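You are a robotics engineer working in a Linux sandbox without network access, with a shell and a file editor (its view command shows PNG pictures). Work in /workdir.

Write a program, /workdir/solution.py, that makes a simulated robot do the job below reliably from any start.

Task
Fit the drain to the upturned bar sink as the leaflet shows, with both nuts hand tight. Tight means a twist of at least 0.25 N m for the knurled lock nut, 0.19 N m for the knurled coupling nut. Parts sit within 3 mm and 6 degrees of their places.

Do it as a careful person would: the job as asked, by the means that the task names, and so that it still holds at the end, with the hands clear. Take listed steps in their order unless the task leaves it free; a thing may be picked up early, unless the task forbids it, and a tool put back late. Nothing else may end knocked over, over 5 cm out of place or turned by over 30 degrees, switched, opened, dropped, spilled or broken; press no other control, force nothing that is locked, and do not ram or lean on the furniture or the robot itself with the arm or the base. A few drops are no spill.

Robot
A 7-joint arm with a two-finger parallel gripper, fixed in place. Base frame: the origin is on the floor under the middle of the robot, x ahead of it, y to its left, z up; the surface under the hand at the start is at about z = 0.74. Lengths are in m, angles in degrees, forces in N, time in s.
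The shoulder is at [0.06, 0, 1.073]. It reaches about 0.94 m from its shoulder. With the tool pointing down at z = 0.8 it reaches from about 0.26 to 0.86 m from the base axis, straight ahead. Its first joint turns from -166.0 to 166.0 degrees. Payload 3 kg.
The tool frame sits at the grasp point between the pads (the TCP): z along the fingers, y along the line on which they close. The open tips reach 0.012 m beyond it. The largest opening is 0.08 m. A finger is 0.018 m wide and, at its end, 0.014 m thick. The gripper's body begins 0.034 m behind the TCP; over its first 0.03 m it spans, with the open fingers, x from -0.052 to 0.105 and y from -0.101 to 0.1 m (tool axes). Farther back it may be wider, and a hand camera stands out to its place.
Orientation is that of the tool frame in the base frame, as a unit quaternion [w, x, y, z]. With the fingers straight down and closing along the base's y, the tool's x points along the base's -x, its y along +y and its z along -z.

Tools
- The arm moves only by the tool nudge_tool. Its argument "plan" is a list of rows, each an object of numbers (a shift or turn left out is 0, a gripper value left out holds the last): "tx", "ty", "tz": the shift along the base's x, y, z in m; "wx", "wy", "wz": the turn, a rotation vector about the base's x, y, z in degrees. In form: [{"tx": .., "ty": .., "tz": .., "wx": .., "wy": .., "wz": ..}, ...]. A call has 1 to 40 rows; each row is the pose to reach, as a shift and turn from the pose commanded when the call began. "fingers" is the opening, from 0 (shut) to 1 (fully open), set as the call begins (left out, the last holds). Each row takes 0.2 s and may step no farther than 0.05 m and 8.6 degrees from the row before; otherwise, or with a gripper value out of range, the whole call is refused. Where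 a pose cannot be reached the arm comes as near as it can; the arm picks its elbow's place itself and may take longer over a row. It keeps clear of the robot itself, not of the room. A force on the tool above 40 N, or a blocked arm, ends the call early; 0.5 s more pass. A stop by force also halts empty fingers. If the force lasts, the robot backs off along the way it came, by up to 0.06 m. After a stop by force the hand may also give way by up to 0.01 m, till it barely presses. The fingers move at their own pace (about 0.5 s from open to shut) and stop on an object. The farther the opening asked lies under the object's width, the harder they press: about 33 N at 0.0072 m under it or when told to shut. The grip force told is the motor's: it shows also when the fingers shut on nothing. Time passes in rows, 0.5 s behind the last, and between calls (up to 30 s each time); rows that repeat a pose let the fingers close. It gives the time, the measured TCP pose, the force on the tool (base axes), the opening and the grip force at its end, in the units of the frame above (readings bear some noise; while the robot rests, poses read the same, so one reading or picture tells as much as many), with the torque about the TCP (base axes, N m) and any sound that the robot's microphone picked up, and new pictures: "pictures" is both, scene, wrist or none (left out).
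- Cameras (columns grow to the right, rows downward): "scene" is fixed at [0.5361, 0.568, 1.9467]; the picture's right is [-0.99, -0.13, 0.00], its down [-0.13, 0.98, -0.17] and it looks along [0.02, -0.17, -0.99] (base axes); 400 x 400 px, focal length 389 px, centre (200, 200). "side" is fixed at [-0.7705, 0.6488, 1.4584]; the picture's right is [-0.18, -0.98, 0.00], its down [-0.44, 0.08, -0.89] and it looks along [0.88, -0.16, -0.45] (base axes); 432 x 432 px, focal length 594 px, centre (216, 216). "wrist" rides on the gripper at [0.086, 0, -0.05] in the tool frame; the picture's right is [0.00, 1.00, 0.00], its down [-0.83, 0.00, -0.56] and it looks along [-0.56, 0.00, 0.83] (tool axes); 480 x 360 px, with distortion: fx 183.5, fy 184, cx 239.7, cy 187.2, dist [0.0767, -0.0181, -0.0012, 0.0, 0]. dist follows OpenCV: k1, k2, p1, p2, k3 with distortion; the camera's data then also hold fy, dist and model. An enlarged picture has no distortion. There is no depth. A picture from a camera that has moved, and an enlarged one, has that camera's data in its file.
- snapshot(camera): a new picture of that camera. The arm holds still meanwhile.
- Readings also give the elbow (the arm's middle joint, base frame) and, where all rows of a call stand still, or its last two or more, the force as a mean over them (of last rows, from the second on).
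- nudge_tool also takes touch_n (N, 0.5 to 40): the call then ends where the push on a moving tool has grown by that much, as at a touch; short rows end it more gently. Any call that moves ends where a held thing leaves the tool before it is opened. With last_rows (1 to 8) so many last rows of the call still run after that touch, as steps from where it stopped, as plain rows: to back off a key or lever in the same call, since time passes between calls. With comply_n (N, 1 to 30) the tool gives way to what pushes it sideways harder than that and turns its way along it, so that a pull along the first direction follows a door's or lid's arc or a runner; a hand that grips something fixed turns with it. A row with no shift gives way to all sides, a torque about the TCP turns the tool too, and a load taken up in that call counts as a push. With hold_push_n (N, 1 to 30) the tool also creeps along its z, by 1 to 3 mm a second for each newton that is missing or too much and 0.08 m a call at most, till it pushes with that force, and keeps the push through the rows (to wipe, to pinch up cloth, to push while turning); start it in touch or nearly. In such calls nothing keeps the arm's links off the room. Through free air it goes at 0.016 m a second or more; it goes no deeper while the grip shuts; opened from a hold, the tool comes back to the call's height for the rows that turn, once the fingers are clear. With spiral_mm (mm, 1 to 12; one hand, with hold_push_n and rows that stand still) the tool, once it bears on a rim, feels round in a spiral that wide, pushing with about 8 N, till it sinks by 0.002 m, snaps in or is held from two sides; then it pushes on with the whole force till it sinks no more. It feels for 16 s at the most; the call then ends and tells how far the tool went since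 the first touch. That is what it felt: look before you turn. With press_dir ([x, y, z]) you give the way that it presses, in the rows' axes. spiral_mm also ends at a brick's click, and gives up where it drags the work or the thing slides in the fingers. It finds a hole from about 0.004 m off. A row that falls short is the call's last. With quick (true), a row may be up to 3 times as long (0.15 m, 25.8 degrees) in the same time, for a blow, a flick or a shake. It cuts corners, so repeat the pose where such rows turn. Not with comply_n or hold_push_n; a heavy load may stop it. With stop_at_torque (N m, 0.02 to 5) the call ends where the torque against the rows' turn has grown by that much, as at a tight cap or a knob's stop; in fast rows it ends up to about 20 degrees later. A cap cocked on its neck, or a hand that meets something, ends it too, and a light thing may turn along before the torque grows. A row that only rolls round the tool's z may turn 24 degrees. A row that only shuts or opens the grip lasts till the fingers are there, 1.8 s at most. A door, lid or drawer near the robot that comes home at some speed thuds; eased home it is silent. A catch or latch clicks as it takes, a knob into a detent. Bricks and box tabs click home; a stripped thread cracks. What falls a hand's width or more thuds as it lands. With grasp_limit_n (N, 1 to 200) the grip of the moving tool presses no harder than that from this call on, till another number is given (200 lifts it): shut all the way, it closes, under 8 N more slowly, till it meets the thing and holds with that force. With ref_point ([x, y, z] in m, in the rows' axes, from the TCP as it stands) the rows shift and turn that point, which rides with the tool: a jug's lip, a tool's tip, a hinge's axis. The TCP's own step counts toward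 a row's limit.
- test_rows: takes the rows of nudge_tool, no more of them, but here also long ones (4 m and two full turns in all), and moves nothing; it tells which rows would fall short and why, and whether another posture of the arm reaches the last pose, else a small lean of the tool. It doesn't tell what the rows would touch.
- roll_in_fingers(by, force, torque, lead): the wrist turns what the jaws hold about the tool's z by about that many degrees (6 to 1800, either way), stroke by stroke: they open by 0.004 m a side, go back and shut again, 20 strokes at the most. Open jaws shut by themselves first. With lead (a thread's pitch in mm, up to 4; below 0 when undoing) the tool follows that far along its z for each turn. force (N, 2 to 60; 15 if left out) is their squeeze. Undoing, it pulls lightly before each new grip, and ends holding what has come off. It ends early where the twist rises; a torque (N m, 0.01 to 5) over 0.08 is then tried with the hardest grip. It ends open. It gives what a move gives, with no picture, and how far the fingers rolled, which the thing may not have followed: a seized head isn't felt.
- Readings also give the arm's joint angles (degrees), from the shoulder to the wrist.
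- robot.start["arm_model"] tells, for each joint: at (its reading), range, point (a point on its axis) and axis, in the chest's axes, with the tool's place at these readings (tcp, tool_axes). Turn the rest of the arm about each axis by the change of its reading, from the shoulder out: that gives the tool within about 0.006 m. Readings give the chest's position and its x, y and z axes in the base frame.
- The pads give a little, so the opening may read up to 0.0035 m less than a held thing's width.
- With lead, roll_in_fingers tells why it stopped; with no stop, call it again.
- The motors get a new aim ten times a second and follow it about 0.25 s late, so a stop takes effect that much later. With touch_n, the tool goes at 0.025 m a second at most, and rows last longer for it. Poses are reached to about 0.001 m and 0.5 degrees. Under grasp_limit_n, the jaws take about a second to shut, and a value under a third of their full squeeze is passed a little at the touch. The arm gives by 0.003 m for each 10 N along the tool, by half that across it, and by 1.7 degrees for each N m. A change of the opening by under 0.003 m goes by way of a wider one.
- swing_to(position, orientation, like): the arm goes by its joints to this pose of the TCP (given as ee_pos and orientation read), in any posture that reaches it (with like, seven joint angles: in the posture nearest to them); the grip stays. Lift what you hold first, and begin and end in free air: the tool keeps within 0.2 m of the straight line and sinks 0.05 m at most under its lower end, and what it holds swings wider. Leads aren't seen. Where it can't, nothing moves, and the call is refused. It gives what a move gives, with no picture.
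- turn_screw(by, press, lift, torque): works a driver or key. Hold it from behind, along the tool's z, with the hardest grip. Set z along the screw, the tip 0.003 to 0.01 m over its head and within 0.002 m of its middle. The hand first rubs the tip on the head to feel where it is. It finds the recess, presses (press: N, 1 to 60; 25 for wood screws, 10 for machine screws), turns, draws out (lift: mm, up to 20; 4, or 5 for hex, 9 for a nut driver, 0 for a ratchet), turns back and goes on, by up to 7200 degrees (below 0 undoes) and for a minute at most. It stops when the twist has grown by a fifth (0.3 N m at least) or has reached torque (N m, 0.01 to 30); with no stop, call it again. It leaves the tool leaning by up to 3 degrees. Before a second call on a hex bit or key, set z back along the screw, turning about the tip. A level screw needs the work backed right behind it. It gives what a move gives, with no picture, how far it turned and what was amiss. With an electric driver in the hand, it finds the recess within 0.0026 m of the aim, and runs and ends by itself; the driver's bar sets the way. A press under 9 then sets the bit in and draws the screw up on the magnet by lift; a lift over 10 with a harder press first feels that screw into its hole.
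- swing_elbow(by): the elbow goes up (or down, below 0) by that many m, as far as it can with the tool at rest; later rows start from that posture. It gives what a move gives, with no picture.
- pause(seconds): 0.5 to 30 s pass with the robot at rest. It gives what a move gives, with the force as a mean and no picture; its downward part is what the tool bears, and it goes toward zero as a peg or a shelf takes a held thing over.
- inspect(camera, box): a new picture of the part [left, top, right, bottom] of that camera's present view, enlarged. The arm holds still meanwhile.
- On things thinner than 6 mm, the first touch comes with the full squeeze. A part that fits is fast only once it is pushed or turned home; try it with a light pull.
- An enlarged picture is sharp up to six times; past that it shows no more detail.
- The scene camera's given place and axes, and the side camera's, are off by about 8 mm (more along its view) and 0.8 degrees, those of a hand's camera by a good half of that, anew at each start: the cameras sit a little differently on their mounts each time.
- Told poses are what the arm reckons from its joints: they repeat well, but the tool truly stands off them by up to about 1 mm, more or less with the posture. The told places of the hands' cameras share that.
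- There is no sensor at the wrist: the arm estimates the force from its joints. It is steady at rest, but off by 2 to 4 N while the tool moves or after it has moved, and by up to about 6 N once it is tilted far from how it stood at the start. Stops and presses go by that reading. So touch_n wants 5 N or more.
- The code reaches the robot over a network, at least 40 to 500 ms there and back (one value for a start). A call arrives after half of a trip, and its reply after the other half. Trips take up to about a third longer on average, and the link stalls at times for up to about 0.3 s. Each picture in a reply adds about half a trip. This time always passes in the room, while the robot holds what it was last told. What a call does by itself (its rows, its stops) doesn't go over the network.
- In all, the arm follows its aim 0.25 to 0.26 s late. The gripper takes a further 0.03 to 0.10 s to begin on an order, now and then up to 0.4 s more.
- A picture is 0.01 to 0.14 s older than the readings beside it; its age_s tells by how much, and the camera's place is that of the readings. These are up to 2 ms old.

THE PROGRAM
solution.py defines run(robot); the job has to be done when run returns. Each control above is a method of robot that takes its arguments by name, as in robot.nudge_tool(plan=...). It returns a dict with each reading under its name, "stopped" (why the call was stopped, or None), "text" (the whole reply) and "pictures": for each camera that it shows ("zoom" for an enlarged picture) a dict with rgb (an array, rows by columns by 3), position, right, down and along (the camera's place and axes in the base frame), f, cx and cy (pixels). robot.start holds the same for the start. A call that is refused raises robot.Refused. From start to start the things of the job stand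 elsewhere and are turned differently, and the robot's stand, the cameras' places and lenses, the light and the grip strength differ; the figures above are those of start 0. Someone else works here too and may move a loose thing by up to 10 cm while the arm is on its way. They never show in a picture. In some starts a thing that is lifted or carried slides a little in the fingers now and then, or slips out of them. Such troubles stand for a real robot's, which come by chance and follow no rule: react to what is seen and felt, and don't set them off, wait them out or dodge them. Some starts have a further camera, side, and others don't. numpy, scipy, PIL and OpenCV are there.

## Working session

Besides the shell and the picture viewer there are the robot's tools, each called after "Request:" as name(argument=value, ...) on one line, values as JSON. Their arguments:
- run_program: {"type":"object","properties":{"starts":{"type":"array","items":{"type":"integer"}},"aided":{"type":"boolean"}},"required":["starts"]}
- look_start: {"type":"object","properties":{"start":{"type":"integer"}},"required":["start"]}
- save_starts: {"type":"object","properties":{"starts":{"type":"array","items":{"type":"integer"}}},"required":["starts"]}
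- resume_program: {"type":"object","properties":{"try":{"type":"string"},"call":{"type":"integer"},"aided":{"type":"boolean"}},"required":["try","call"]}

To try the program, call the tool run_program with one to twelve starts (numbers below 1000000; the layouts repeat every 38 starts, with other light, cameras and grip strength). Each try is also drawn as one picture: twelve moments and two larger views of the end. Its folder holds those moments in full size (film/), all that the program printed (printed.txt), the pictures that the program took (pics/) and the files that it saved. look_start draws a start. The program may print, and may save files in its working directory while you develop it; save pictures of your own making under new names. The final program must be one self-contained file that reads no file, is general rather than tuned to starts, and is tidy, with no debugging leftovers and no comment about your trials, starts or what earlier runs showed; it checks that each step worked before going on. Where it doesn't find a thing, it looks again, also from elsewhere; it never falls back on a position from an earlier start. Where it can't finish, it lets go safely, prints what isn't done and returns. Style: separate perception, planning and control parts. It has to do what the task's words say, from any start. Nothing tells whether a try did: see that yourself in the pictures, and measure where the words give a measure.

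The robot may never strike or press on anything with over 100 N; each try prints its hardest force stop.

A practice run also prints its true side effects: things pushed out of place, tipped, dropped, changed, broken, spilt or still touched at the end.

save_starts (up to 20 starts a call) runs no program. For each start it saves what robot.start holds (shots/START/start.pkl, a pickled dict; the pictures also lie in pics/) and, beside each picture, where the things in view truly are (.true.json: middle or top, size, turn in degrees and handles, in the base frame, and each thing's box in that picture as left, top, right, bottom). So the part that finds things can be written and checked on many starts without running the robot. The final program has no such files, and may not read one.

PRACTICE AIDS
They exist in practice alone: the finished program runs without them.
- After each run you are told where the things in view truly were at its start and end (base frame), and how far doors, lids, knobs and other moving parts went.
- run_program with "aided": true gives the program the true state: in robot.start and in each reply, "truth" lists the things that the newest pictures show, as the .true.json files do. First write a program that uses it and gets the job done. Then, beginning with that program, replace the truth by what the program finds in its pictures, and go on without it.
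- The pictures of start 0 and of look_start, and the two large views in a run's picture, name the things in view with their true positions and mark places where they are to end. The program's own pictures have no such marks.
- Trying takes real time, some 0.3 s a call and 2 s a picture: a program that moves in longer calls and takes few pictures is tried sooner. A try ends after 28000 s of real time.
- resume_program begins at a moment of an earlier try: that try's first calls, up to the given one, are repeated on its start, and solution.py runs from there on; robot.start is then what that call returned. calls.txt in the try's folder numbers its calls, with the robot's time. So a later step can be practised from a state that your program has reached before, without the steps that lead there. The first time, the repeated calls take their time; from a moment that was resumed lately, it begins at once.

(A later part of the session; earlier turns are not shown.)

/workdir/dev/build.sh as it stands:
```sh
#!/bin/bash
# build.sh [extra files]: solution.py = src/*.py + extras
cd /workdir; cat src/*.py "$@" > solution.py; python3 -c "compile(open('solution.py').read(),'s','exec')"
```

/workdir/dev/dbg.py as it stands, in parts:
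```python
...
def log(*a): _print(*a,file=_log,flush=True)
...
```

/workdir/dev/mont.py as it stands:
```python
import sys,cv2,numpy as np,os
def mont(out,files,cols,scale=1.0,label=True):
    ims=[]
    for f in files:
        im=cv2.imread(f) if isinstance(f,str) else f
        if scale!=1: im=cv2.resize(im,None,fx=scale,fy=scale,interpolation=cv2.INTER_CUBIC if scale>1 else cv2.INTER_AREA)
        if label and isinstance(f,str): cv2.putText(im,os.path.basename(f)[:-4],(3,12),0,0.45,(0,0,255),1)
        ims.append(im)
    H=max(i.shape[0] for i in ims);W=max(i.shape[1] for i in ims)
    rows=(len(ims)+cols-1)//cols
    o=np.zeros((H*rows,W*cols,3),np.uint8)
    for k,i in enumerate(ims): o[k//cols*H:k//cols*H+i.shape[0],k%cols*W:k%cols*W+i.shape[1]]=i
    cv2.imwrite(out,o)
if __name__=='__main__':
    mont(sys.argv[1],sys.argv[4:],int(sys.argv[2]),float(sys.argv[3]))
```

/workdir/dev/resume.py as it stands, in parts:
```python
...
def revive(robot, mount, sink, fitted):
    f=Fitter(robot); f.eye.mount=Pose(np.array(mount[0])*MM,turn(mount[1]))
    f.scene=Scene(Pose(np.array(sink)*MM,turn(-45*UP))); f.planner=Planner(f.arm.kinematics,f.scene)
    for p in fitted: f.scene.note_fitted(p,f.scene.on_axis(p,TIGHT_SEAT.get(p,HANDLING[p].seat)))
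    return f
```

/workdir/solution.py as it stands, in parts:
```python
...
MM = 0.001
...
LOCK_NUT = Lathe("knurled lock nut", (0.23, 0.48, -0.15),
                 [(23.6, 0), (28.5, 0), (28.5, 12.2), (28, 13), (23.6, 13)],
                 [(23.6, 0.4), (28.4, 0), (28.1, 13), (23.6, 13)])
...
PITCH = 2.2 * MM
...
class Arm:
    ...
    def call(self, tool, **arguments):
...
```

```bash
cd /workdir && cat src/e_job.py
```

```text
# ======================================================================================
# The job
# ======================================================================================

class Fitter:
    """Takes the steps of the leaflet, and checks each before the next."""
    TRIES = 12

    def __init__(self, robot):
        self.arm = Arm(robot)
        self.eye = Eye(robot, self.arm)
        self.scene = self.planner = None
        self.part = self.held = self.taken_at = None
        self.may_have_fallen = False
        self.blocked = []

    # ---- getting about ----

    def go(self, goal):
        """Takes the hand to the goal. Down among the parts it goes slowly, and stops at a touch."""
        points = hand_points(self.arm.gap)
        if self.held is not None:
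            points = np.vstack([points, self.held.to_world(self.part.frame())])
        route = self.planner.route(self.arm.aim, goal, points)
        free = len(route)
        while free and route[free - 1].to_world(points)[:, 2].min() < self.scene.over_parts - 0.01:
            free -= 1
        if not (self.arm.follow(route[:free], 0.2 if self.held is None else 0.16, rest=2)
                and self.arm.follow(route[free:], 0.025, rest=2, touch_n=10)):
            self.blocked.append(goal)
            raise Failure("the arm was stopped on its way")
        self.arm.make_up_miss()

    def look_from(self, hand):
        self.go(hand)
        self.arm.raise_elbow()
        if self.arm.gap < FULL_GAP - 2 * MM:
            self.arm.open()

    def look_at(self, part, poses, reach, fit=examine):
        frame = np.vstack([pose.to_world(part.frame(4 * MM + max(reach))) for pose in poses])
        return fit(self.eye.close_up(frame, self.scene.screens(part)), part, poses, reach)

    # ---- the sink ----

    def glimpse_sink(self):
        """The best sighting of the sink in whole pictures from where the hand is."""
        places = lattice((0.9, 0.9, 0), 0.12) + (TABLE_Z + SINK.BOARD_THICKNESS + SINK.HEIGHT) * UP
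        places = places[np.abs(np.hypot(places[:, 0], places[:, 1]) - 0.6) < 0.32]
        return max((spot_sink(view, places[view.shows(places, 10)], 0.12) for view in self.eye.overviews()),
                   key=lambda sighting: sighting.score)

    def find_sink(self):
        """Looks for the sink from high up, from one place after another. Returns its pose."""
        planner = self.planner or Planner(self.arm.kinematics, None)
        first = planner.bearing(self.arm.pose.p)
        for swing in (None, 0, -35, 35, -70, 70):
            if swing is not None:
                self.fly(planner, planner.from_polar([0.45, np.clip(first + swing, -120, 120), 1.15, 0, 0, 0]))
            glimpse = self.glimpse_sink()
            if glimpse.score < 0.35:
                continue
            guess = glimpse.pose
            self.fly(planner, planner.within_reach(Pose(guess.p + 0.2 * UP, hand_axes(planner.bearing(guess.p)))))
            seen = spot_sink(self.eye.close_up(guess.to_world(SINK.frame(0.12))), [guess.p], 0.08)
            if seen.score > 0.4:
                return seen.pose
        raise Failure("the sink is not to be seen")

    def fly(self, planner, goal):
        """Goes to a pose that lies above everything on the table."""
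        start = planner.within_reach(self.arm.aim.shifted(max(0.0, 1.08 - self.arm.aim.p[2]) * UP))
        if not self.arm.follow([start] + planner.between(start, goal), rest=2):
            raise Failure("the arm was stopped on its way")
        self.arm.raise_elbow()

    def measure_sink(self):
        """Finds the sink and learns from it how the hand camera sits on its mount."""
        for _ in range(3):
            guess = self.find_sink()
            self.scene = Scene(guess)
            self.planner = Planner(self.arm.kinematics, self.scene)
            views = []
            for spin, lean, ahead, up in ((0, 0, 0.04, 0.1), (0, 28, -0.03, 0.08), (80, 0, 0, 0.05),
                                          (80, -20, 0.06, 0.08), (-70, 0, 0, 0.05), (0, 0, 0, 0.05)):
                yaw = self.planner.bearing(guess.p) + spin
                self.go(self.planner.within_reach(Pose(guess.p + up * UP + ahead * heading(yaw), hand_axes(yaw, lean))))
                views.append(self.eye.close_up(guess.to_world(SINK.frame(0.065))))
            mount, sink, misfit = calibrate(views, guess)
            if misfit < 0.8 and min(fit_score([view], SINK, sink) for view in views) > 0.25:
                self.eye.mount = mount
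                self.scene = self.planner.scene = Scene(sink)
                return
        raise Failure("the sink could not be measured")

    def check_sink(self):
        """Measures the sink anew from close by. If it has gone, finds it again and returns False."""
        screens = self.scene.screens()[1:] + ([(self.part, self.arm.pose @ self.held)] if self.held is not None else [])
        sink = self.scene.sink
        view = self.eye.close_up(sink.to_world(SINK.frame(0.06)), screens)
        seen = examine_sink(view, [sink.turned(turn(a * UP), sink.p) for a in (-4, -2, 0, 2, 4)], 6 * MM)
        self.scene.sink = seen.pose if seen.score > 0.25 else self.find_sink()
        return seen.score > 0.25

    # ---- finding parts ----

    def is_astray(self, part):
        return self.may_have_fallen and part is self.part

    def confirm(self, guess, reach):
        """Takes a close look at a part that seems to be there."""
        part, pose = guess.shape, guess.pose
        poses = [pose]
        if has_toppled(part, pose):
            poses += [pose.turned(turn(yaw * UP), pose.p) for yaw in (-10, -5, 5, 10)]
        elif part is not TAILPIECE:
            poses += leaning(Pose(pose.p, turn_onto(top_side(part, pose), UP) @ pose.R), [15])
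        return self.look_at(part, poses, reach, examine_both_ways if self.is_astray(part) else examine)

    def scan(self, middle, half, height):
        """Looks over a square of the bench and notes the parts in it."""
        scene, screens = self.scene, self.scene.screens(TAILPIECE)
        middle = flat(middle) + scene.ground(middle) * UP
        square = middle + lattice((half, half, 0), half / 2) @ scene.bench.R.T
        space = np.vstack([square, middle + 0.8 * (square - middle) + TAILPIECE.height * UP])
        self.look_from(self.planner.lookout(self.arm.aim, middle, height,
                                            lambda hand: self.eye.preview(hand, scene.screens()).shows(space).mean()))
        near, wide = self.eye.close_up(square, screens), self.eye.close_up(space, screens)
        known = [seen for part, seen in scene.loose.items() if wide.holds(part, seen.pose)]
        guesses = [Sighting(seen.shape, seen.pose, 1.0) for seen in known]
        for part in [part for part in PARTS if part not in scene.fitted] + [HOLDER]:
            view, floor = wide if part is TAILPIECE else near, scene.floor(middle, half, self.is_astray(part))
            guesses += spot_part(view, part, floor[view.shows(floor, -20)], Scene.TILE, scene.ground, self.is_astray(part))
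        found = []
        for guess in sorted(guesses, key=lambda guess: -guess.score):
            if guess.score > LEAST_SCORE and not any(clash(guess, seen) and seen.score > SURE_SCORE for seen in found):
                found.append(self.confirm(guess, (6 * MM, 6 * MM, 4 * MM)))
        for seen in known:
            del scene.loose[seen.shape]
        for seen in sorted(found, key=lambda seen: seen.score):
            if seen.score > FAIR_SCORE and seen.score > min(SURE_SCORE, scene.loose.get(seen.shape, seen).score - 0.01):
                scene.note(seen)

    def survey(self, part):
        """Looks the bench over, piece by piece, till the part shows."""
        places = [(-0.3, 0), (0.3, 0)]
        if self.may_have_fallen:
            places += [(0, 0), (0, -0.17), (-0.25, 0.22), (0.1, 0.15), (-0.5, -0.1)]
        first = self.taken_at or self.arm.pose
        for middle in sorted(self.scene.bench.to_world([(u, v, 0) for u, v in places]), key=lambda p: apart(p, first.p)):
            try:
                self.scan(middle, 0.2, 0.3)
            except NoWay:
                continue
            if part in self.scene.loose and self.scene.loose[part].score > SURE_SCORE:
                return

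    def locate(self, part):
        """Makes sure where the part lies and what lies round it. Returns whether it was found."""
        loose = lambda: self.scene.loose.get(part)
        for look in range(3):
            if not loose():
                self.survey(part)
            if not loose():
                if self.may_have_fallen:
                    break
                self.may_have_fallen = True
            elif look < 2:
                place = loose().pose.p
                self.scan(place, 0.13, 0.19)
                if loose() and apart(loose().pose.p, place) < 0.06:
                    break
        return part in self.scene.loose

    # ---- taking parts ----

    def approach(self, part):
        """Brings the open fingers over the part and measures it from there. Returns the grasp."""
        seen = self.scene.loose[part]
        grasp = self.planner.grasp(self.arm.aim, part, seen.pose, self.blocked)
        for _ in range(4):
            self.go(grasp.hover)
            seen = self.confirm(seen, (9 * MM, 9 * MM, 6 * MM))
            if seen.score < 0.33:
                del self.scene.loose[part]
                raise Failure("it is not where it seemed to be")
            self.scene.note(seen)
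            grasp = self.planner.grasp(self.arm.aim, part, seen.pose, self.blocked)
            if (np.linalg.norm(grasp.hover.p - self.arm.aim.p) < 5 * MM
                    and np.linalg.norm(rotvec_of(grasp.hover.R @ self.arm.aim.R.T)) < 8):
                break
        self.go(grasp.hover)
        return grasp

    def pick(self, part):
        handling = HANDLING[part]
        grasp = self.approach(part)
        self.arm.open(grasp.opening)
        self.arm.follow([grasp.pose], 0.012 if part in THIN_RINGS else 0.025, rest=1, touch_n=6)
        if self.arm.pose.p[2] - grasp.pose.p[2] > 2.5 * MM - min(handling.toe, 0):
            self.blocked.append(grasp.pose)
            raise Failure("the fingers met something on the way down")
        self.arm.grip(handling.force)
        if not 0.6 * grasp.width < self.arm.gap < grasp.opening - MM:
            self.arm.open(grasp.opening)
            raise Failure("the fingers did not close on it")
        self.held, self.taken_at = self.arm.pose.inverse() @ self.scene.loose.pop(part).pose, self.arm.pose
        if has_toppled(part, self.arm.pose @ self.held):
            self.held = self.held.turned(turn_onto(self.held.axis, self.held.axis * [1, 0, 1]), np.zeros(3))
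        if not self.arm.follow([grasp.hover], 0.025, touch_n=15):
            raise Failure("it does not come up")

    def check_hold(self):
        """Measures how the part sits in the fingers."""
        hand, part = self.arm.pose, self.part
        if self.arm.gap < 0.5 * HANDLING[part].width:
            raise Slip("it is no longer in the fingers")
        pose = hand @ self.held
        for swings, reach in (((0, -8, 8), 4 * MM), (range(-40, 41, 10), 12 * MM)):
            seen = self.look_at(part, [pose.turned(turn(a * hand.R[:, 1]), pose.p) for a in swings], [reach] * 3)
            if seen.fit > 0.42:
                break
        if seen.fit < 0.25:
            raise Failure("it cannot be made out in the fingers")
        self.held = hand.inverse() @ seen.pose

    def set_down(self, hand):
        """Lowers the held part till it stands, with the hand at about that pose, and lets go."""
        self.go(hand.shifted(0.02 * UP))
        self.arm.shift(-0.022 * UP, 0.015, touch_n=7)
        self.release()

    def release(self):
        self.arm.open(self.arm.gap + 0.012)
        self.scene.note(Sighting(self.part, self.arm.pose @ self.held, 0.0))
        self.held = None

    def set_up(self, part):
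        """Turns a part that has toppled toward upright, as far as one hold allows."""
        self.pick(part)
        self.check_hold()
        self.set_down(self.planner.setting_up(self.arm.aim, part, self.held, self.arm.gap))
        self.arm.shift(0.04 * UP, touch_n=20)

    def let_go(self):
        """After trouble: sets a held part back where it was taken, and lifts the hand clear."""
        if self.held is not None:
            self.may_have_fallen = True
            try:
                self.set_down(self.taken_at)
            except Slip:
                self.held = None
            except Failure:
                self.arm.shift((self.scene.board_z - self.arm.aim.p[2]) * UP, 0.025, touch_n=7)
                self.release()
        self.arm.open(self.arm.gap + 6 * MM)
        if self.scene and self.planner.clearance([self.arm.pose], hand_points(self.arm.gap)) < 0.06:
            self.arm.shift(0.04 * UP, rest=2, touch_n=20)
        self.arm.resync()

    # ---- setting parts on the spud ----

    def aim_point(self, part, foot):
        """Where the part's middle has to be, with its foot that high, to pass what it goes over."""
        point = self.scene.on_axis(part, foot).p
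        if part is COUPLING_NUT:
            point[:2] = (self.scene.sink @ self.scene.fitted[TAILPIECE]).to_world(TAILPIECE.height / 2 * UP)[:2]
        return point

    def align(self, part):
        """Brings the held part upright over the spud, by sight of both."""
        foot = HANDLING[part].entry + (0.045 if part is COUPLING_NUT else 0.011)
        for _ in range(5):
            axes = self.planner.placing(self.arm.aim, part, self.held, self.arm.gap)
            self.go(self.planner.presenting(part, self.held, axes, self.aim_point(part, foot)))
            self.check_hold()
            if not self.check_sink():
                continue
            if part is COUPLING_NUT:
                self.check_tailpiece()
            goal = self.planner.presenting(part, self.held, self.arm.pose.R, self.aim_point(part, foot))
            if apart(goal.p, self.arm.pose.p) < 2 * MM and np.linalg.norm(rotvec_of(goal.R @ self.arm.pose.R.T)) < 3:
                return goal
        raise Failure("it could not be lined up with the spud")

    def check_tailpiece(self):
        pose = self.scene.sink @ self.scene.fitted[TAILPIECE]
        screens = self.scene.screens(TAILPIECE) + ([(self.part, self.arm.pose @ self.held)] if self.held is not None else [])
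        seen = examine(self.eye.close_up(pose.to_world(TAILPIECE.frame(6 * MM)), screens), TAILPIECE, [pose], [2 * MM] * 3)
        if seen.fit < 0.25:
            raise Failure("the tailpiece is not to be seen on the spud")
        self.scene.note_fitted(TAILPIECE, seen.pose)

    def lower(self, part, over):
        """Lowers the part from the pose over the spud. Returns whether it went on."""
        handling = HANDLING[part]
        start = over.shifted((handling.entry + 6 * MM - self.scene.foot(part, over @ self.held)) * UP)
        lowest = self.planner.lowest_foot(part, self.held, over.R, self.arm.gap)
        if lowest > handling.entry + 5 * MM:
            start = over
        self.arm.settle(start, 0.2 * MM)
        self.arm.shift((lowest - self.scene.foot(part, self.arm.aim @ self.held)) * UP, 0.012, rest=1, touch_n=6)
        foot = self.scene.foot(part, self.arm.pose @ self.held)
        if foot < max(lowest, handling.seat) + 3 * MM or (part in WIDE_RINGS and foot < -0.015):
            return True
        self.arm.shift(0.015 * UP)
        return False

    def place(self, part):
        for attempt in range(6):
            offset = 0.6 * MM * heading(90 * attempt) * (attempt > 1)
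            if self.lower(part, self.align(part).shifted(offset)):
                break
        else:
            raise Failure("it does not go on")
        self.release()
        self.arm.shift(0.015 * UP, 0.03)

    def look_at_seat(self, part, seat):
        """Looks at the part on the spud, where its foot is to be at the seat."""
        top = max(HANDLING[part].entry, seat + part.height, 0.0)
        axes = hand_axes(self.planner.bearing(self.scene.sink.p) + np.clip(self.planner.spin(self.arm.aim), -60, 120))
        for _ in range(2):
            self.look_from(Pose(self.scene.sink.p + (top + 0.035) * UP, axes))
            if self.check_sink():
                break
        seen = self.look_at(part, [self.scene.on_axis(part, seat)], (1.5 * MM, 1.5 * MM, 2.5 * MM))
        if seen.score < 0.65 or not self.sits(seen, seat):
            tips = [3, 6] if part is TAILPIECE else [7, 14, 22]
            other = self.look_at(part, leaning(self.scene.on_axis(part, seat + 0.014), tips), (4 * MM, 4 * MM, 0.016))
            seen = max(seen, other, key=lambda sighting: sighting.score)
        return seen

    def sits(self, seen, seat):
        part, pose = seen.shape, seen.pose
        return (seen.score > 0.47 and abs(self.scene.foot(part, pose) - seat) < 2.2 * MM
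                and apart(pose.p, self.scene.sink.p) < 2.5 * MM and tilt(part, pose) < 4.5)

    def press_down(self, part, pose):
        way = self.planner.pressing(part, pose, 0.07)
        self.go(way[0])
        self.arm.open(0.07)
        self.arm.settle(way[0])
        self.arm.follow(way[1:], 0.012, rest=1, touch_n=10)

    def seat(self, part):
        """Returns whether the part sits in its place. A thin ring that hangs on the spud is pushed down."""
        seat = HANDLING[part].seat
        self.scene.loose.pop(part, None)
        for _ in range(5):
            seen = self.look_at_seat(part, seat)
            if self.sits(seen, seat):
                self.scene.note_fitted(part, seen.pose)
                return True
            if seen.score < LEAST_SCORE or part not in THIN_RINGS:
                break
            self.press_down(part, seen.pose)
        self.may_have_fallen = True
        if seen.score > FAIR_SCORE:
            self.scene.note(seen)
        return False

    def bring(self, part):
        """One attempt at getting the part to its place. Returns whether it sits there."""
        found = self.locate(part)
        if not found or apart(self.scene.loose[part].pose.p, self.scene.sink.p) < 0.015:
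            if self.seat(part):
                return True
            if part not in self.scene.loose:
                raise Failure("it is not to be seen")
        if has_toppled(part, self.scene.loose[part].pose):
            self.set_up(part)
            return False
        self.pick(part)
        self.place(part)
        return self.seat(part)

    def fit(self, part):
        self.part, self.taken_at, self.blocked, self.may_have_fallen = part, None, [], False
        for _ in range(self.TRIES):
            try:
                if self.bring(part):
                    return
            except Failure as trouble:
                print(f"The {part.name}: {trouble}.")
                if isinstance(trouble, Slip):
                    self.held, self.may_have_fallen = None, True
                self.let_go()
        raise Failure(f"the {part.name} could not be fitted")

    # ---- tightening ----

    def grip_nut(self, force):
        self.arm.grip(force)
        if abs(self.arm.gap - HANDLING[self.part].width) > 6 * MM:
            self.arm.open(HANDLING[self.part].width + 0.012)
            raise Failure("the fingers did not close on the nut")

    def try_twist(self, hand_at):
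        """Turns the nut with the hardest grip. Returns the twist that it held, and the angle that the hand turned.

        The fingers pass on the most twist where they begin to climb off a flat of the knurl, so it is read there.
        The arm's reading has a bias, so the twist is what the reading drops by as the fingers let go.
        """
        self.grip_nut(33)
        widest = narrowest = self.arm.gap
        for angle in range(3, 49, 3):
            self.arm.follow([hand_at(angle)], rest=1)
            if narrowest < widest - 0.7 * MM and self.arm.gap > narrowest + 0.35 * MM:
                break
            narrowest = self.arm.gap if self.arm.gap > widest else min(narrowest, self.arm.gap)
            widest = max(widest, self.arm.gap)
        held = self.arm.mean_twist(10)
        self.arm.open(HANDLING[self.part].width + 0.012)
        return held - self.arm.mean_twist(3), angle

    def is_tight(self, twists):
        """Whether the nut has twice held more than the twist asked for."""
        return sum(twist > (1.2 if len(twists) < 5 else 1.0) * TIGHT_TWIST[self.part] for twist in twists) >= 2

    def tighten_lock_nut(self):
        part, twists, at_stop = LOCK_NUT, [], False
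        nut = self.scene.sink @ self.scene.fitted[part]
        for _ in range(14):
            grip = Pose(flat(self.scene.sink.p) + (nut.p[2] + 7.5 * MM) * UP, hand_axes(self.planner.bearing(nut.p) + 60))
            self.go(grip.shifted(0.03 * UP))
            self.arm.open(0.07)
            self.arm.settle(grip, 0.5 * MM)
            if at_stop:
                twists.append(self.try_twist(lambda angle: grip.turned(turn(-angle * UP), grip.p))[0])
            else:
                self.arm.call("roll_in_fingers", by=600, force=15, torque=0.4, lead=PITCH / MM)
                self.arm.resync()
                at_stop = "twist" in self.arm.text
            seen = self.look_at_seat(part, max(self.scene.foot(part, nut) - 3 * MM, TIGHT_SEAT[part]))
            if seen.score < FAIR_SCORE:
                raise Failure("it is not to be seen on the spud")
            nut = seen.pose
            self.scene.note_fitted(part, nut)
            at_stop = at_stop and self.sits(seen, TIGHT_SEAT[part]) and max(twists[-1:], default=1) > 0.12
            if at_stop and self.is_tight(twists):
                return np.mean(sorted(twists)[-2:])
        raise Failure("it does not get tight")

    def tighten_coupling_nut(self):
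        """The tailpiece is in the way from above, so the hand works the nut from the side like a ratchet."""
        part, planner, twists = COUPLING_NUT, self.planner, []
        first, angle = -25, -60
        nut = (self.scene.sink @ self.scene.fitted[part]).p

        def hand_at(turned):
            return planner.beside(nut - PITCH * turned / 360 * UP, first - turned)

        def swing_back():
            self.arm.follow([planner.beside(nut, a) for a in np.linspace(angle, first, 10)], rest=2)

        self.go(planner.beside(nut, angle, 0.07))
        self.arm.open(0.06)
        if not self.arm.follow([planner.beside(nut, angle)], 0.025, touch_n=10):
            raise Failure("the fingers met something beside the nut")
        for count in range(32):
            swing_back()
            seen = self.look_at(part, [upright(nut)], (5 * MM, 5 * MM, 2.5 * MM))
            if seen.fit < 0.25:
                raise Failure("the nut is not to be seen between the fingers")
            nut = nut + (seen.pose.p - nut) * (1.0 if apart(seen.pose.p, nut) > 2 * MM else 0.6 * UP)
            self.arm.settle(hand_at(0), 0.6 * MM)
            self.grip_nut(15)
            self.arm.follow([hand_at(a) for a in range(5, 71, 5)], spin=30)
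            self.arm.open(0.06)
            nut, angle = nut - PITCH * 70 / 360 * UP, first - 70
            if count > 18 or self.scene.foot(part, upright(nut)) < TIGHT_SEAT[part] + 0.5 * MM:
                swing_back()
                twist, turned = self.try_twist(hand_at)
                twists.append(twist)
                angle = first - turned
                if self.is_tight(twists):
                    self.arm.follow([planner.beside(nut, angle, 0.07)], 0.05)
                    self.scene.note_fitted(part, seen.pose)
                    return np.mean(sorted(twists)[-2:])
        raise Failure("it does not get tight")

    def tighten(self, part):
        for _ in range(3):
            try:
                return self.tighten_lock_nut() if part is LOCK_NUT else self.tighten_coupling_nut()
            except Failure as trouble:
                print(f"The {part.name}: {trouble}.")
                self.let_go()
                seen = self.look_at_seat(part, TIGHT_SEAT[part])
                if seen.score > FAIR_SCORE:
                    self.scene.note_fitted(part, seen.pose)
        raise Failure(f"the {part.name} could not be tightened")

    def work(self, to_do):
        """Takes the steps in their order, and strikes each off the list when it is done."""
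        self.measure_sink()
        while to_do:
            step, part = to_do[0]
            if step == "fit":
                self.fit(part)
                print(f"The {part.name} is in its place.")
            else:
                print(f"The {part.name} is tight: it held {self.tighten(part):.2f} N m.")
            del to_do[0]
        if not self.sits(self.look_at_seat(COUPLING_NUT, TIGHT_SEAT[COUPLING_NUT]), TIGHT_SEAT[COUPLING_NUT]):
            print("The last look does not show the coupling nut in its place.")
        self.arm.shift(0.03 * UP)


def run(robot):
    to_do = [(step, part) for part in PARTS for step in ("fit", "tighten") if step == "fit" or part in TIGHT_TWIST]
    fitter = Fitter(robot)
    try:
        fitter.work(to_do)
    except Failure as trouble:
        print(f"Stopped: {trouble}.")
        print("Not done:", ", ".join(f"{step} the {part.name}" for step, part in to_do) or "the last look")
        with contextlib.suppress(Failure):
            fitter.let_go()
```

```bash
cd /workdir && cat dev/dbg.py dev/lg.sh dev/resume.py dev/lib.py; ls dev; ls runs/026_start13 | head -30; grep -n "#4[5-9]\|#5[0-2]" runs/026_start13/log.txt
```

```text
# ---- debugging harness (development only) ----
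import pickle as _pk, time as _time, traceback as _tb
np.set_printoptions(precision=1,suppress=True,linewidth=200)
_STD=('t','ee_pos','orientation','contact_force','moment','finger_gap','gripper_force','joint angles','elbow','chest position','chest axes',"joints allow a turn about the tool's z of",'mean force','stops so far')
_log=open('log.txt','w'); _T={}; _state=dict(t=0,n=0,fitter=None); _print=print
def log(*a): _print(*a,file=_log,flush=True)
def print(*a): _print(f"[{_state['t']:.0f}]",*a); log('>>>',*a)
def _note(r):
    for t in r.get('truth',[]) or []: _T[t['name']]=t
_read=Arm.read
def _r(self,reply): _read(self,reply); self.reply=reply; _state['t']=reply['t']
Arm.read=_r
_call=Arm.call
def _traced(self,tool,**a):
    try: _call(self,tool,**a)
    finally:
        r=self.reply
        o={k:(round(v,3) if isinstance(v,float) else v) for k,v in a.items() if k not in('plan','position','orientation','like')}
        log(f"   [{r['t']:.0f}] {tool[:5]} n{len(a.get('plan',[]))} {o or ''} p{np.round(self.pose.p*1000,1)} F{np.array(r['contact_force'])} Mz{r['moment'][2]} g{self.gap*1000:.1f}/{r['gripper_force']} j3 {self.joints[2]:.0f}",' | '.join(x[:90] for x in r['text'].split('\n') if x.split(':')[0] not in _STD))
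Arm.call=_traced
def show(view,items,tag=''):
    im=view.rgb[...,::-1].copy()
    for shape,pose in items:
        for p in visible_outline(view,shape,pose,2*MM)[1]: cv2.circle(im,tuple(np.round(p*8).astype(int)),5,(0,255,0),-1,cv2.LINE_AA,3)
    _state['n']+=1; cv2.imwrite(f"d{_state['n']:03d}_{tag}.jpg",im); return _state['n']
def _desc(s):
    t=_T.get(s.shape.name); p=s.pose.p
    e='' if t is None else f" err{(p-t['centre']-(0.079*UP if s.shape is SINK else 0))*1000} ttilt {t.get('tilt')}"
    return f"{s.shape.name} fit {s.fit:.2f} col {s.colour:.2f} p{p*1000} tilt {angle_between(s.pose.axis,UP):.1f}{e}"
_depth=[0]
def _wrap(name,many):
    f=globals()[name]
    def g(view,*a,**k):
        _depth[0]+=1; t=_time.time()
        try: r=f(view,*a,**k)
        finally: _depth[0]-=1
        if _depth[0]==0:
            L=r if many else [r]; who=_tb.extract_stack()[-2].name; who=_tb.extract_stack()[-3].name if who=='look_at' else who.strip('<>')
            n=show(view,[(s.shape,s.pose) for s in L],who)
            log(f"  #{n} {who} {_time.time()-t:.1f}s scale {view.scale(L[0].pose.p)*MM if L else 0:.1f}:",('\n      ' if many else '').join(['']+[_desc(s) for s in L]))
        return r
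    globals()[name]=g
for _n,_m in (('examine_both_ways',0),('examine',0),('spot_sink',0),('examine_sink',0)): _wrap(_n,_m)
def _meth(cls,name,fmt):
    f=getattr(cls,name)
    def g(self,*a,**k):
        t=_time.time(); r=f(self,*a,**k); log(f"  {name} {_time.time()-t:.1f}s",fmt(self,r,*a)); return r
    setattr(cls,name,g)
_meth(Planner,'grasp',lambda s,r,*a:f"polar {s.polar(r.pose)*[1000,1,1000,1,1,1]} open {r.opening*1000:.0f} body {s.clearance([r.pose],BODY_POINTS)*1000:.0f}")
_meth(Planner,'placing',lambda s,r,*a:f"polar {s.polar(Pose(s.scene.sink.p,r))[3:]}")
_meth(Fitter,'try_twist',lambda s,r,*a:f"TWIST {r[0]:.2f} at {r[1]} yaw {[_T[n]['yaw'] for n in (s.part.name,'bar sink') if n in _T]}")
_meth(Fitter,'check_hold',lambda s,r,*a:f"held {s.held.p*1000} {s.held.axis*57.3}")
_meth(Fitter,'lower',lambda s,r,*a:f"{r} foot {s.scene.foot(s.part,s.arm.pose@s.held)*1000:.1f}")
_meth(Fitter,'measure_sink',lambda s,r,*a:f"mount {s.eye.mount.p*1000} {rotvec_of(s.eye.mount.R)} sink {s.scene.sink.p*1000}")
_sp=spot_part
def spot_part(view,*a):
    _depth[0]+=1; t=_time.time()
    try: r=_sp(view,*a)
    finally: _depth[0]-=1
    L=[s for s in r if s.score>LEAST_SCORE]
    if L: log(f"  spot {_time.time()-t:.1f}s sc {view.scale(L[0].pose.p)*MM:.1f}",'; '.join(f"{s.shape.name[-8:]} {s.fit:.2f}/{s.colour:.1f} {s.pose.p*1000} T{angle_between(s.pose.axis,UP):.0f}" for s in L))
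    return r
Fitter.look_at.__defaults__=(examine,)
_meth(Planner,'setting_up',lambda s,r,*a:f"polar {s.polar(r)*[1000,1,1000,1,1,1]} tilt {tilt(a[1],r@a[2]):.0f}")
_meth(Fitter,'scan',lambda s,r,*a:"SCAN "+'; '.join(f"{p.name[-8:]} {x.score:.2f}" for p,x in s.scene.loose.items()))
_run=run
def run(robot):
    _note(robot.start)
    for tool in ('snapshot','inspect'):
        def wrapf(f):
            def g(**a):
                r=f(**a); _note(r); return r
            return g
        setattr(robot,tool,wrapf(getattr(robot,tool)))
    t=_time.time()
    try: _run(robot)
    except Exception: log(_tb.format_exc()); raise
    finally: log('real time',_time.time()-t)
#!/bin/bash
# lg.sh run start from to : log lines between robot times
awk -v a=$3 -v b=$4 'match($0,/^   \[[0-9]+\]/){t=substr($0,5,RLENGTH-5)+0} t>=a && t<=b' /workdir/runs/$1_start$2/log.txt | sed -e "s/nudge //; s/; the commanded.*//; s/the force on the tool changed by as much as was asked/TOUCH/; s/'//g; s/grasp_limit_n/N/; s/ j3 -\?[0-9]* *$//" | cut -c1-${5:-170}


# ---- development: resume helper ----
def revive(robot, mount, sink, fitted):
    f=Fitter(robot); f.eye.mount=Pose(np.array(mount[0])*MM,turn(mount[1]))
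    f.scene=Scene(Pose(np.array(sink)*MM,turn(-45*UP))); f.planner=Planner(f.arm.kinematics,f.scene)
    for p in fitted: f.scene.note_fitted(p,f.scene.on_axis(p,TIGHT_SEAT.get(p,HANDLING[p].seat)))
    return f
import sys,glob,pickle,json,os
sys.path.insert(0,'/workdir/dev')
from mont import mont
for _f in sorted(glob.glob('/workdir/src/*.py')): exec(compile(open(_f).read(),_f,'exec'))
np.set_printoptions(precision=4,suppress=True,linewidth=200)
def draw(view,items,scale=1):
    im=cv2.resize(view.rgb[...,::-1],None,fx=scale,fy=scale,interpolation=cv2.INTER_CUBIC)
    for shape,pose in items:
        for p in visible_outline(view,shape,pose,2*MM)[1]: cv2.circle(im,tuple(np.round(((p+.5)*scale-.5)*8).astype(int)),5,(0,255,0),-1,cv2.LINE_AA,3)
    return im
def loadpic(path):
    j=json.load(open(path[:-4]+'.json')); j['rgb']=cv2.imread(path)[...,::-1].copy(); return j
def truth_of(s):
    t={}
    for f in glob.glob(f'/workdir/shots/{s}/pics/*.true.json'):
        for x in json.load(open(f))['things']: t[x['name']]=x
    if 'bar sink' not in t: t['bar sink']=dict(centre=list(np.array(t['rubber gasket']['centre'][:2])+[0.2263,-0.1273])+[0.828],yaw=-45)
    return t
def sink_of(s): return Pose(np.array([*truth_of(s)['bar sink']['centre'][:2],0.907]),turn(-45*UP))
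def start_of(s): return pickle.load(open(f'/workdir/shots/{s}/start.pkl','rb'))
def load_data(s):
    d=pickle.load(open(f'/workdir/runs/018_start{s}/data.pkl','rb'))
    d['mount']=Pose(*d['mount']); d['sink']=Pose(*d['sink']); return d
DS=[1,5,10,11,13,17,25,32,3,22,29,36]
a.png
b.png
base.py
build.sh
cal0.pkl
dbg.py
exp1.py
exp2.py
exp3.py
exp4.py
exp5.py
exp6.py
exp7.py
exp8.py
exp9.py
fit0.py
fit1.py
lay.py
lg.sh
lib.py
mont.py
prof.py
prof2.py
resume.py
scenes0.png
scenes1.png
sheet0.py
starts.txt
t1.py
t2.py
t3.py
t4.py
t5.py
t6.py
t7.py
t8.py
t9.py
x1.py
calls.txt
d001_genexpr.jpg
d002_genexpr.jpg
d003_find_sink.jpg
d004_confirm.jpg
d005_confirm.jpg
d006_confirm.jpg
d007_confirm.jpg
d008_confirm.jpg
d009_confirm.jpg
d010_confirm.jpg
d011_confirm.jpg
d012_confirm.jpg
d013_check_hold.jpg
d014_check_sink.jpg
d015_check_hold.jpg
d016_check_sink.jpg
d017_check_hold.jpg
d018_check_sink.jpg
d019_check_sink.jpg
d020_look_at_seat.jpg
d021_confirm.jpg
d022_confirm.jpg
d023_confirm.jpg
d024_check_hold.jpg
d025_check_sink.jpg
d026_check_sink.jpg
d027_look_at_seat.jpg
d028_confirm.jpg
d029_confirm.jpg
217:  #45 look_at_seat 0.1s scale 5.3: knurled lock nut fit 0.74 col 1.00 p[357.3 384.6 886.9] tilt 0.4 err[ 0.3 -0.4  0.9] ttilt 0
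225:  #46 check_sink 0.1s scale 3.6: bar sink fit 0.75 col 1.00 p[356.6 384.6 906.9] tilt 0.0 err[-0.4 -0.4 -0.1] ttilt 0
226:  #47 look_at_seat 0.1s scale 5.3: knurled lock nut fit 0.73 col 1.00 p[356.5 384.4 883.6] tilt 0.3 err[-0.5 -0.6  0.6] ttilt 0
233:  #48 check_sink 0.1s scale 3.6: bar sink fit 0.74 col 1.00 p[355.3 384.3 907.1] tilt 0.0 err[-0.7 -0.7  0.1] ttilt 0
234:  #49 look_at_seat 0.1s scale 5.3: knurled lock nut fit 0.77 col 1.00 p[355.6 384.8 879.4] tilt 0.1 err[-0.4 -0.2 -0.6] ttilt 0
244:  #50 check_sink 0.1s scale 3.1: bar sink fit 0.12 col 1.00 p[360.9 377.8 907.2] tilt 0.0 err[41.9 33.8  0.2] ttilt 0
245:  #51 genexpr 5.1s scale 0.3: bar sink fit 0.38 col 1.00 p[401.7 137.5 897. ] tilt 0.0 err[  82.7 -206.5  -10. ] ttilt 0
246:  #52 genexpr 0.9s scale 1.3: bar sink fit 0.72 col 1.00 p[319.  343.4 907.4] tilt 0.0 err[-0.  -0.6  0.4] ttilt 0
```

```bash
cd /workdir && sed -n 210,275p runs/026_start13/log.txt | cut -c1-330
```

```text
   [299] nudge n16 {'touch_n': 6} p[357.5 386.8 895.1] F[-0.8  0.2  1.3] Mz0.03 g54.8/24.5 j3 1 stopped in row 16: the force on the tool changed by as much as was asked; the commanded po
  lower 5.0s True foot -26.2
   [300] nudge n3 {'fingers': 0.835} p[357.5 386.8 895.1] F[-0.7  0.3  1. ] Mz0.02 g66.7/0.0 j3 1 
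   [302] nudge n3  p[357.4 386.5 910. ] F[ 0.5 -0.1  0.2] Mz-0.16 g66.7/0.0 j3 1 
   [303] nudge n4  p[357.3 385.1 941.5] F[-0.5  0.5 -0.7] Mz-0.36 g66.7/0.0 j3 2 
   [304] nudge n3 {'fingers': 1.0} p[357.3 385.1 941.4] F[-0.3  0.4 -0.5] Mz-0.38 g79.9/0.0 j3 2 
  #44 check_sink 0.1s scale 3.2: bar sink fit 0.70 col 1.00 p[357.1 384.7 907. ] tilt 0.0 err[ 0.1 -0.3 -0. ] ttilt 0
  #45 look_at_seat 0.1s scale 5.3: knurled lock nut fit 0.74 col 1.00 p[357.3 384.6 886.9] tilt 0.4 err[ 0.3 -0.4  0.9] ttilt 0
>>> The knurled lock nut is in its place.
   [308] nudge n11  p[357.  384.6 924.5] F[-0.2  0.6  1.1] Mz-0.03 g79.9/0.1 j3 3 
   [310] nudge n3 {'fingers': 0.875} p[357.  384.5 924.5] F[-0.1  0.2  1.2] Mz-0.05 g69.9/0.1 j3 3 
   [312] nudge n5  p[356.7 384.8 894.4] F[-0.3  1.3  1.2] Mz0.0 g69.9/0.1 j3 3 
   [351] roll_ n0 {'by': 600, 'force': 15, 'torque': 0.4, 'lead': 2.2} p[356.9 385.3 890.3] F[ 0.  -0.8 -0.3] Mz0.02 g71.8/0.0 j3 15 fingers rolled: 600.0 | strokes: 5
   [353] nudge n4  p[356.9 384.8 942.1] F[-0.8  0.1 -0.1] Mz-0.22 g71.8/0.1 j3 16 
   [354] nudge n3 {'fingers': 1.0} p[357.  384.8 942.1] F[-0.5  0.  -0.4] Mz-0.24 g79.7/0.0 j3 16 
  #46 check_sink 0.1s scale 3.6: bar sink fit 0.75 col 1.00 p[356.6 384.6 906.9] tilt 0.0 err[-0.4 -0.4 -0.1] ttilt 0
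  #47 look_at_seat 0.1s scale 5.3: knurled lock nut fit 0.73 col 1.00 p[356.5 384.4 883.6] tilt 0.3 err[-0.5 -0.6  0.6] ttilt 0
   [358] nudge n13  p[357.  384.6 921. ] F[-0.5  0.6  0.1] Mz-0.15 g79.7/0.1 j3 17 
   [360] nudge n3 {'fingers': 0.875} p[357.  384.6 921. ] F[-0.8  0.8 -0.3] Mz-0.13 g69.9/0.1 j3 17 
   [362] nudge n5  p[356.2 384.6 890.9] F[-0.6  1.4  0.8] Mz-0.1 g69.9/0.0 j3 17 
   [403] roll_ n0 {'by': 600, 'force': 15, 'torque': 0.4, 'lead': 2.2} p[355.7 383.2 888. ] F[ 0.1  0.9 -0.4] Mz-0.01 g72.1/0.1 j3 20 fingers rolled: 600.0 | strokes: 5
   [404] nudge n4  p[356.2 384.6 942.3] F[ 0.1 -0.5  0.8] Mz-0.15 g72.1/0.2 j3 21 
   [406] nudge n3 {'fingers': 1.0} p[356.3 384.6 942.3] F[ 0.4 -0.2  0.8] Mz-0.12 g79.9/0.0 j3 21 
  #48 check_sink 0.1s scale 3.6: bar sink fit 0.74 col 1.00 p[355.3 384.3 907.1] tilt 0.0 err[-0.7 -0.7  0.1] ttilt 0
  #49 look_at_seat 0.1s scale 5.3: knurled lock nut fit 0.77 col 1.00 p[355.6 384.8 879.4] tilt 0.1 err[-0.4 -0.2 -0.6] ttilt 0
   [410] nudge n13  p[355.1 384.8 916.7] F[-1.   0.   0.1] Mz-0.23 g79.9/0.0 j3 23 
   [412] nudge n3 {'fingers': 0.875} p[355.1 384.8 916.8] F[-0.9  0.3 -0.1] Mz-0.22 g70.2/0.1 j3 23 
   [414] nudge n5  p[355.1 385.  886.9] F[-0.3  1.3 -0.1] Mz0.15 g70.2/0.0 j3 22 
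   [415] nudge n3  p[355.  384.8 887.3] F[ 0.1  0.6 -0.4] Mz-0.04 g70.2/0.1 j3 22 
   [416] nudge n3  p[355.2 384.4 886.7] F[-0.5 -0.6 -0.4] Mz0.04 g70.2/0.0 j3 22 
   [482] roll_ n0 {'by': 600, 'force': 15, 'torque': 0.4, 'lead': 2.2} p[383.4 380.6 891.6] F[-1.   0.4 -0.1] Mz0.08 g0.0/4.5 j3 30 fingers rolled: 221.0 | strokes: 5 | stopped: the grip shut on nothing
   [486] nudge n17  p[355.  384.3 942.6] F[0.4 0.9 0.8] Mz-0.19 g0.0/5.1 j3 32 
   [487] swing n0 {'by': 0.2} p[355.  384.3 942.7] F[0.5 0.8 0.6] Mz-0.2 g0.0/4.7 j3 32 out of reach, approached as far as the arm can: row 1
   [489] nudge n3 {'fingers': 1.0} p[355.  384.3 942.6] F[0.4 0.6 0.7] Mz-0.17 g79.9/0.0 j3 32 
  #50 check_sink 0.1s scale 3.1: bar sink fit 0.12 col 1.00 p[360.9 377.8 907.2] tilt 0.0 err[41.9 33.8  0.2] ttilt 0
  #51 genexpr 5.1s scale 0.3: bar sink fit 0.38 col 1.00 p[401.7 137.5 897. ] tilt 0.0 err[  82.7 -206.5  -10. ] ttilt 0
  #52 genexpr 0.9s scale 1.3: bar sink fit 0.72 col 1.00 p[319.  343.4 907.4] tilt 0.0 err[-0.  -0.6  0.4] ttilt 0
   [501] nudge n24  p[ 319.   343.5 1106.9] F[-0.8  0.9  0.4] Mz-0.16 g79.9/0.0 j3 42 
   [502] swing n0 {'by': 0.2} p[ 318.7  343.9 1106.8] F[-1.3  1.4  0.8] Mz-0.13 g79.9/0.1 j3 24 out of reach, approached as far as the arm can: row 1
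  #53 find_sink 0.4s scale 1.3: bar sink fit 0.71 col 1.00 p[319.  343.4 905.8] tilt 0.0 err[ 0.  -0.6 -1.2] ttilt 0
   [508] nudge n22  p[319.1 343.1 941.3] F[-0.5  1.5 -0.6] Mz0.0 g79.9/0.1 j3 12 
  #54 check_sink 0.1s scale 3.0: bar sink fit 0.75 col 1.00 p[319.4 343.5 907. ] tilt 0.0 err[ 0.4 -0.5  0. ] ttilt 0
  #55 look_at_seat 0.1s scale 5.3: knurled lock nut fit 0.77 col 1.00 p[319.7 343.2 880.4] tilt 1.4 err[ 0.7 -0.8  0.4] ttilt 0
   [512] nudge n13  p[319.8 343.3 918.5] F[-1.1  0.6  0.5] Mz0.08 g79.9/0.1 j3 17 
   [514] nudge n3 {'fingers': 0.875} p[319.8 343.3 918.5] F[-1.1  0.7  0.4] Mz0.08 g70.5/0.1 j3 17 
   [516] nudge n5  p[319.6 343.2 888.1] F[-0.2  0.5  0.8] Mz0.08 g70.5/0.0 j3 17 
   [528] roll_ n0 {'by': 600, 'force': 15, 'torque': 0.4, 'lead': 2.2} p[319.  344.  887.9] F[-0.5  0.5  0.3] Mz-0.1 g71.0/0.1 j3 17 fingers rolled: 11.0 | strokes: 2 | stopped: the twist at the wrist rose to the torque asked for
   [529] nudge n4  p[319.2 343.8 941.8] F[-0.6 -1.   1. ] Mz-0.17 g71.0/0.1 j3 17 
   [530] nudge n3 {'fingers': 1.0} p[319.2 343.8 941.8] F[-0.3 -0.9  1.2] Mz-0.18 g79.9/0.1 j3 17 
  #56 check_sink 0.1s scale 3.1: bar sink fit 0.71 col 1.00 p[319.3 343.5 906.6] tilt 0.0 err[ 0.3 -0.5 -0.4] ttilt 0
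  #57 look_at_seat 0.1s scale 5.3: knurled lock nut fit 0.78 col 1.00 p[319.1 343.7 879.1] tilt 0.4 err[ 0.1 -0.3 -0.9] ttilt 0
   [532] nudge n4  p[319.5 343.4 916.8] F[-0.6  0.   1.4] Mz-0.16 g79.9/0.0 j3 16 
   [534] nudge n3 {'fingers': 0.875} p[319.5 343.4 916.8] F[-0.6 -0.1  1.5] Mz-0.15 g69.9/0.0 j3 16 
   [536] nudge n5  p[319.3 343.4 886.3] F[-0.6  1.2 -0.2] Mz0.07 g69.9/0.0 j3 16 
   [538] nudge n8 {'fingers': 0.0, 'grasp_limit_n': 33.0} p[319.4 343.5 886.5] F[-1.6  0.   3.3] Mz0.16 g56.2/31.4 j3 16 
   [539] nudge n2  p[319.3 343.3 886.7] F[-0.2  1.5  0.3] Mz0.18 g55.9/29.7 j3 16 
   [540] nudge n2  p[319.3 343.4 886.7] F[0.5 1.  0.8] Mz-0.03 g55.1/28.1 j3 16 
   [541] nudge n2  p[319.2 343.5 886.7] F[-0.6  0.   0.6] Mz0.48 g54.8/26.9 j3 16 
   [542] nudge n2  p[319.2 343.8 886.7] F[-0.8  0.3  0.9] Mz0.66 g55.1/27.5 j3 16 
   [544] nudge n2  p[319.2 343.6 886.8] F[-0.7  2.7  0.1] Mz0.62 g55.6/29.6 j3 16 
   [544] nudge n1  p[319.2 343.5 886.8] F[-0.7  0.6  1. ] Mz0.29 g55.6/29.7 j3 16 
   [545] nudge n1  p[319.2 343.5 886.8] F[-1.6  0.8  1.1] Mz0.19 g55.6/29.4 j3 16 
   [546] nudge n1  p[319.2 343.5 886.8] F[-1.3  0.3  1.1] Mz0.19 g55.6/29.7 j3 16 
   [547] nudge n1  p[319.2 343.5 886.8] F[-0.5  0.9  1.2] Mz0.2 g55.6/30.0 j3 16 
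   [548] nudge n1  p[319.2 343.5 886.8] F[-1.1  1.1  1.1] Mz0.28 g55.6/29.8 j3 16 
   [549] nudge n1  p[319.2 343.5 886.8] F[0.2 0.6 1.1] Mz0.09 g55.6/29.4 j3 16 
```

```bash
cd /workdir && grep -n "roll_in" runs/026_start13/calls.txt | cut -c1-200; ls runs/026_start13 | grep -v "^d[0-9]"; ls runs/026_start13/film; cat dev/x1.py; grep -h "roll_ " runs/02[3-6]_start*/log.txt | cut -c1-260 | sed "s/{'by.*}//" | tail -70
```

```text
170:170 351.4 s roll_in_fingers
178:178 403.0 s roll_in_fingers
188:188 481.7 s roll_in_fingers
204:204 527.5 s roll_in_fingers
calls.txt
film
film.png
log.txt
pics
printed.txt
solution.py
00_0s.png
01_35s.png
02_80s.png
03_115s.png
04_168s.png
05_245s.png
06_308s.png
07_544s.png
08_754s.png
09_928s.png
10_1086s.png
11_1253s.png
def _run(robot):
    p=np.array(robot.start['ee_pos'])
    mount,sink=min([(([-4.4,-2.8,3.9],[-0.4,-0.1,0.2]),[499.2,385.2,906.3]),(([7.8,0.9,-0.7],[-0.3,-0.4,0.4]),[357.7,456.,907.5]),(([-2.,0.5,0.8],[-0.3,-0.5,0.1]),[357.4,386.,907.8])],key=lambda m:apart(np.array(m[1])*MM,p))
    f=revive(robot,mount,sink,[]); f.part=GASKET
    print(f.seat(GASKET))
   [351] roll_ n0  p[356.9 385.3 890.3] F[ 0.  -0.8 -0.3] Mz0.02 g71.8/0.0 j3 15 fingers rolled: 600.0 | strokes: 5
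   [403] roll_ n0  p[355.7 383.2 888. ] F[ 0.1  0.9 -0.4] Mz-0.01 g72.1/0.1 j3 20 fingers rolled: 600.0 | strokes: 5
   [482] roll_ n0  p[383.4 380.6 891.6] F[-1.   0.4 -0.1] Mz0.08 g0.0/4.5 j3 30 fingers rolled: 221.0 | strokes: 5 | stopped: the grip shut on nothing
   [528] roll_ n0  p[319.  344.  887.9] F[-0.5  0.5  0.3] Mz-0.1 g71.0/0.1 j3 17 fingers rolled: 11.0 | strokes: 2 | stopped: the twist at the wrist rose to the torque asked for
   [333] roll_ n0  p[427.8 455.8 892.1] F[-0.8 -0.6  1.5] Mz0.07 g71.5/0.1 j3 -2 fingers rolled: 600.0 | strokes: 5
   [386] roll_ n0  p[426.5 456.1 890.9] F[-0.7 -0.5  0.6] Mz0.08 g71.7/0.1 j3 -28 fingers rolled: 600.0 | strokes: 6
   [416] roll_ n0  p[425.9 453.8 887.5] F[ 0.1 -1.9  0.8] Mz-0.06 g70.6/0.2 j3 -12 fingers rolled: 29.0 | strokes: 2 | stopped: the twist at the wrist rose to the torque asked for
   [322] roll_ n0  p[428.3 527.  891.8] F[-1.3 -0.6  1.2] Mz0.02 g71.6/0.1 j3 4 fingers rolled: 600.0 | strokes: 5
   [380] roll_ n0  p[427.4 526.  889.7] F[ 0.2 -0.4 -0.1] Mz-0.04 g72.0/0.2 j3 -2 fingers rolled: 501.0 | strokes: 6 | stopped: the twist at the wrist rose to the torque asked for
```

```bash
cd /workdir && sed -n 180,190p runs/026_start13/calls.txt; grep -n "measure_sink" runs/026_start13/log.txt; cat > dev/x1.py <<'EOF'
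def _run(robot):
    f=revive(robot,([0,0,0],[0,0,0]),[355.3,384.3,907.1],[]); f.part=LOCK_NUT
    a=f.arm
    for k in range(8):
        a.call("roll_in_fingers", by=60, force=15, torque=0.4, lead=PITCH / MM)
        r=robot.snapshot(camera='wrist')
        log({t['name']:(t['centre'],t['yaw']) for t in r['truth'] if t['name'] in('bar sink','knurled lock nut')})
EOF
dev/build.sh dev/dbg.py dev/resume.py dev/x1.py; tail -c 1500 solution.py | head -5
```

```text
180 405.8 s nudge_tool
181 406.0 s inspect
182 406.4 s inspect
183 409.9 s nudge_tool
184 411.9 s nudge_tool
185 413.6 s nudge_tool
186 414.9 s nudge_tool
187 416.1 s nudge_tool
188 481.7 s roll_in_fingers
189 485.9 s nudge_tool
190 486.9 s swing_elbow
12:  measure_sink 31.0s mount [-1.1 -0.2 -2.1] [-0.4 -0.  -0.1] sink [356.9 385.2 906.6]
fit:.2f}/{s.colour:.1f} {s.pose.p*1000} T{angle_between(s.pose.axis,UP):.0f}" for s in L))
    return r
Fitter.look_at.__defaults__=(examine,)
_meth(Planner,'setting_up',lambda s,r,*a:f"polar {s.polar(r)*[1000,1,1000,1,1,1]} tilt {tilt(a[1],r@a[2]):.0f}")
_meth(Fitter,'scan',lambda s,r,*a:"SCAN "+'; '.join(f"{p.name[-8:]} {x.score:.2f}" for p,x in s.scene.loose.items()))
```

Request:
resume_program(try="026_start13", call=187, aided=true)

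```text
start 13: the program ran to its end; ended at 507 s after 17 calls; force stops 0; side effects: none; picture: runs/027_start13/film.png
truly, at the start (base frame, m): rubber gasket middle [0.131, 0.513, 0.759], turned -45.0 degrees; fibre friction ring middle [0.067, 0.605, 0.758], turned -45.0 degrees; pressure ring middle [0.021, 0.505, 0.753], turned -31.0 degrees; flanged washer middle [0.65, 0.204, 0.758], turned 169.0 degrees; chrome tailpiece middle [0.584, 0.109, 0.794], turned -12.0 degrees; knurled lock nut middle [0.338, 0.638, 0.754], turned 15.0 degrees; knurled coupling nut middle [0.402, 0.167, 0.757], turned 74.0 degrees; bar sink middle [0.357, 0.385, 0.828], turned -45.0 degrees
truly, at the end (base frame, m): rubber gasket middle [0.351, 0.384, 0.861], turned -87.0 degrees; fibre friction ring middle [0.35, 0.384, 0.863], turned -59.0 degrees; pressure ring middle [0.351, 0.384, 0.869], turned -89.0 degrees; flanged washer middle [0.65, 0.204, 0.758], turned 169.0 degrees; chrome tailpiece middle [0.584, 0.109, 0.794], turned -12.0 degrees; knurled lock nut middle [0.35, 0.384, 0.88], turned 1.0 degrees; knurled coupling nut middle [0.402, 0.167, 0.757], turned 74.0 degrees; bar sink middle [0.35, 0.384, 0.828], turned -51.0 degrees; drain job board middle [0.35, 0.378, 0.749], turned -45.0 degrees; drain leaflet middle [0.777, 0.459, 0.873], turned -38.0 degrees
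```

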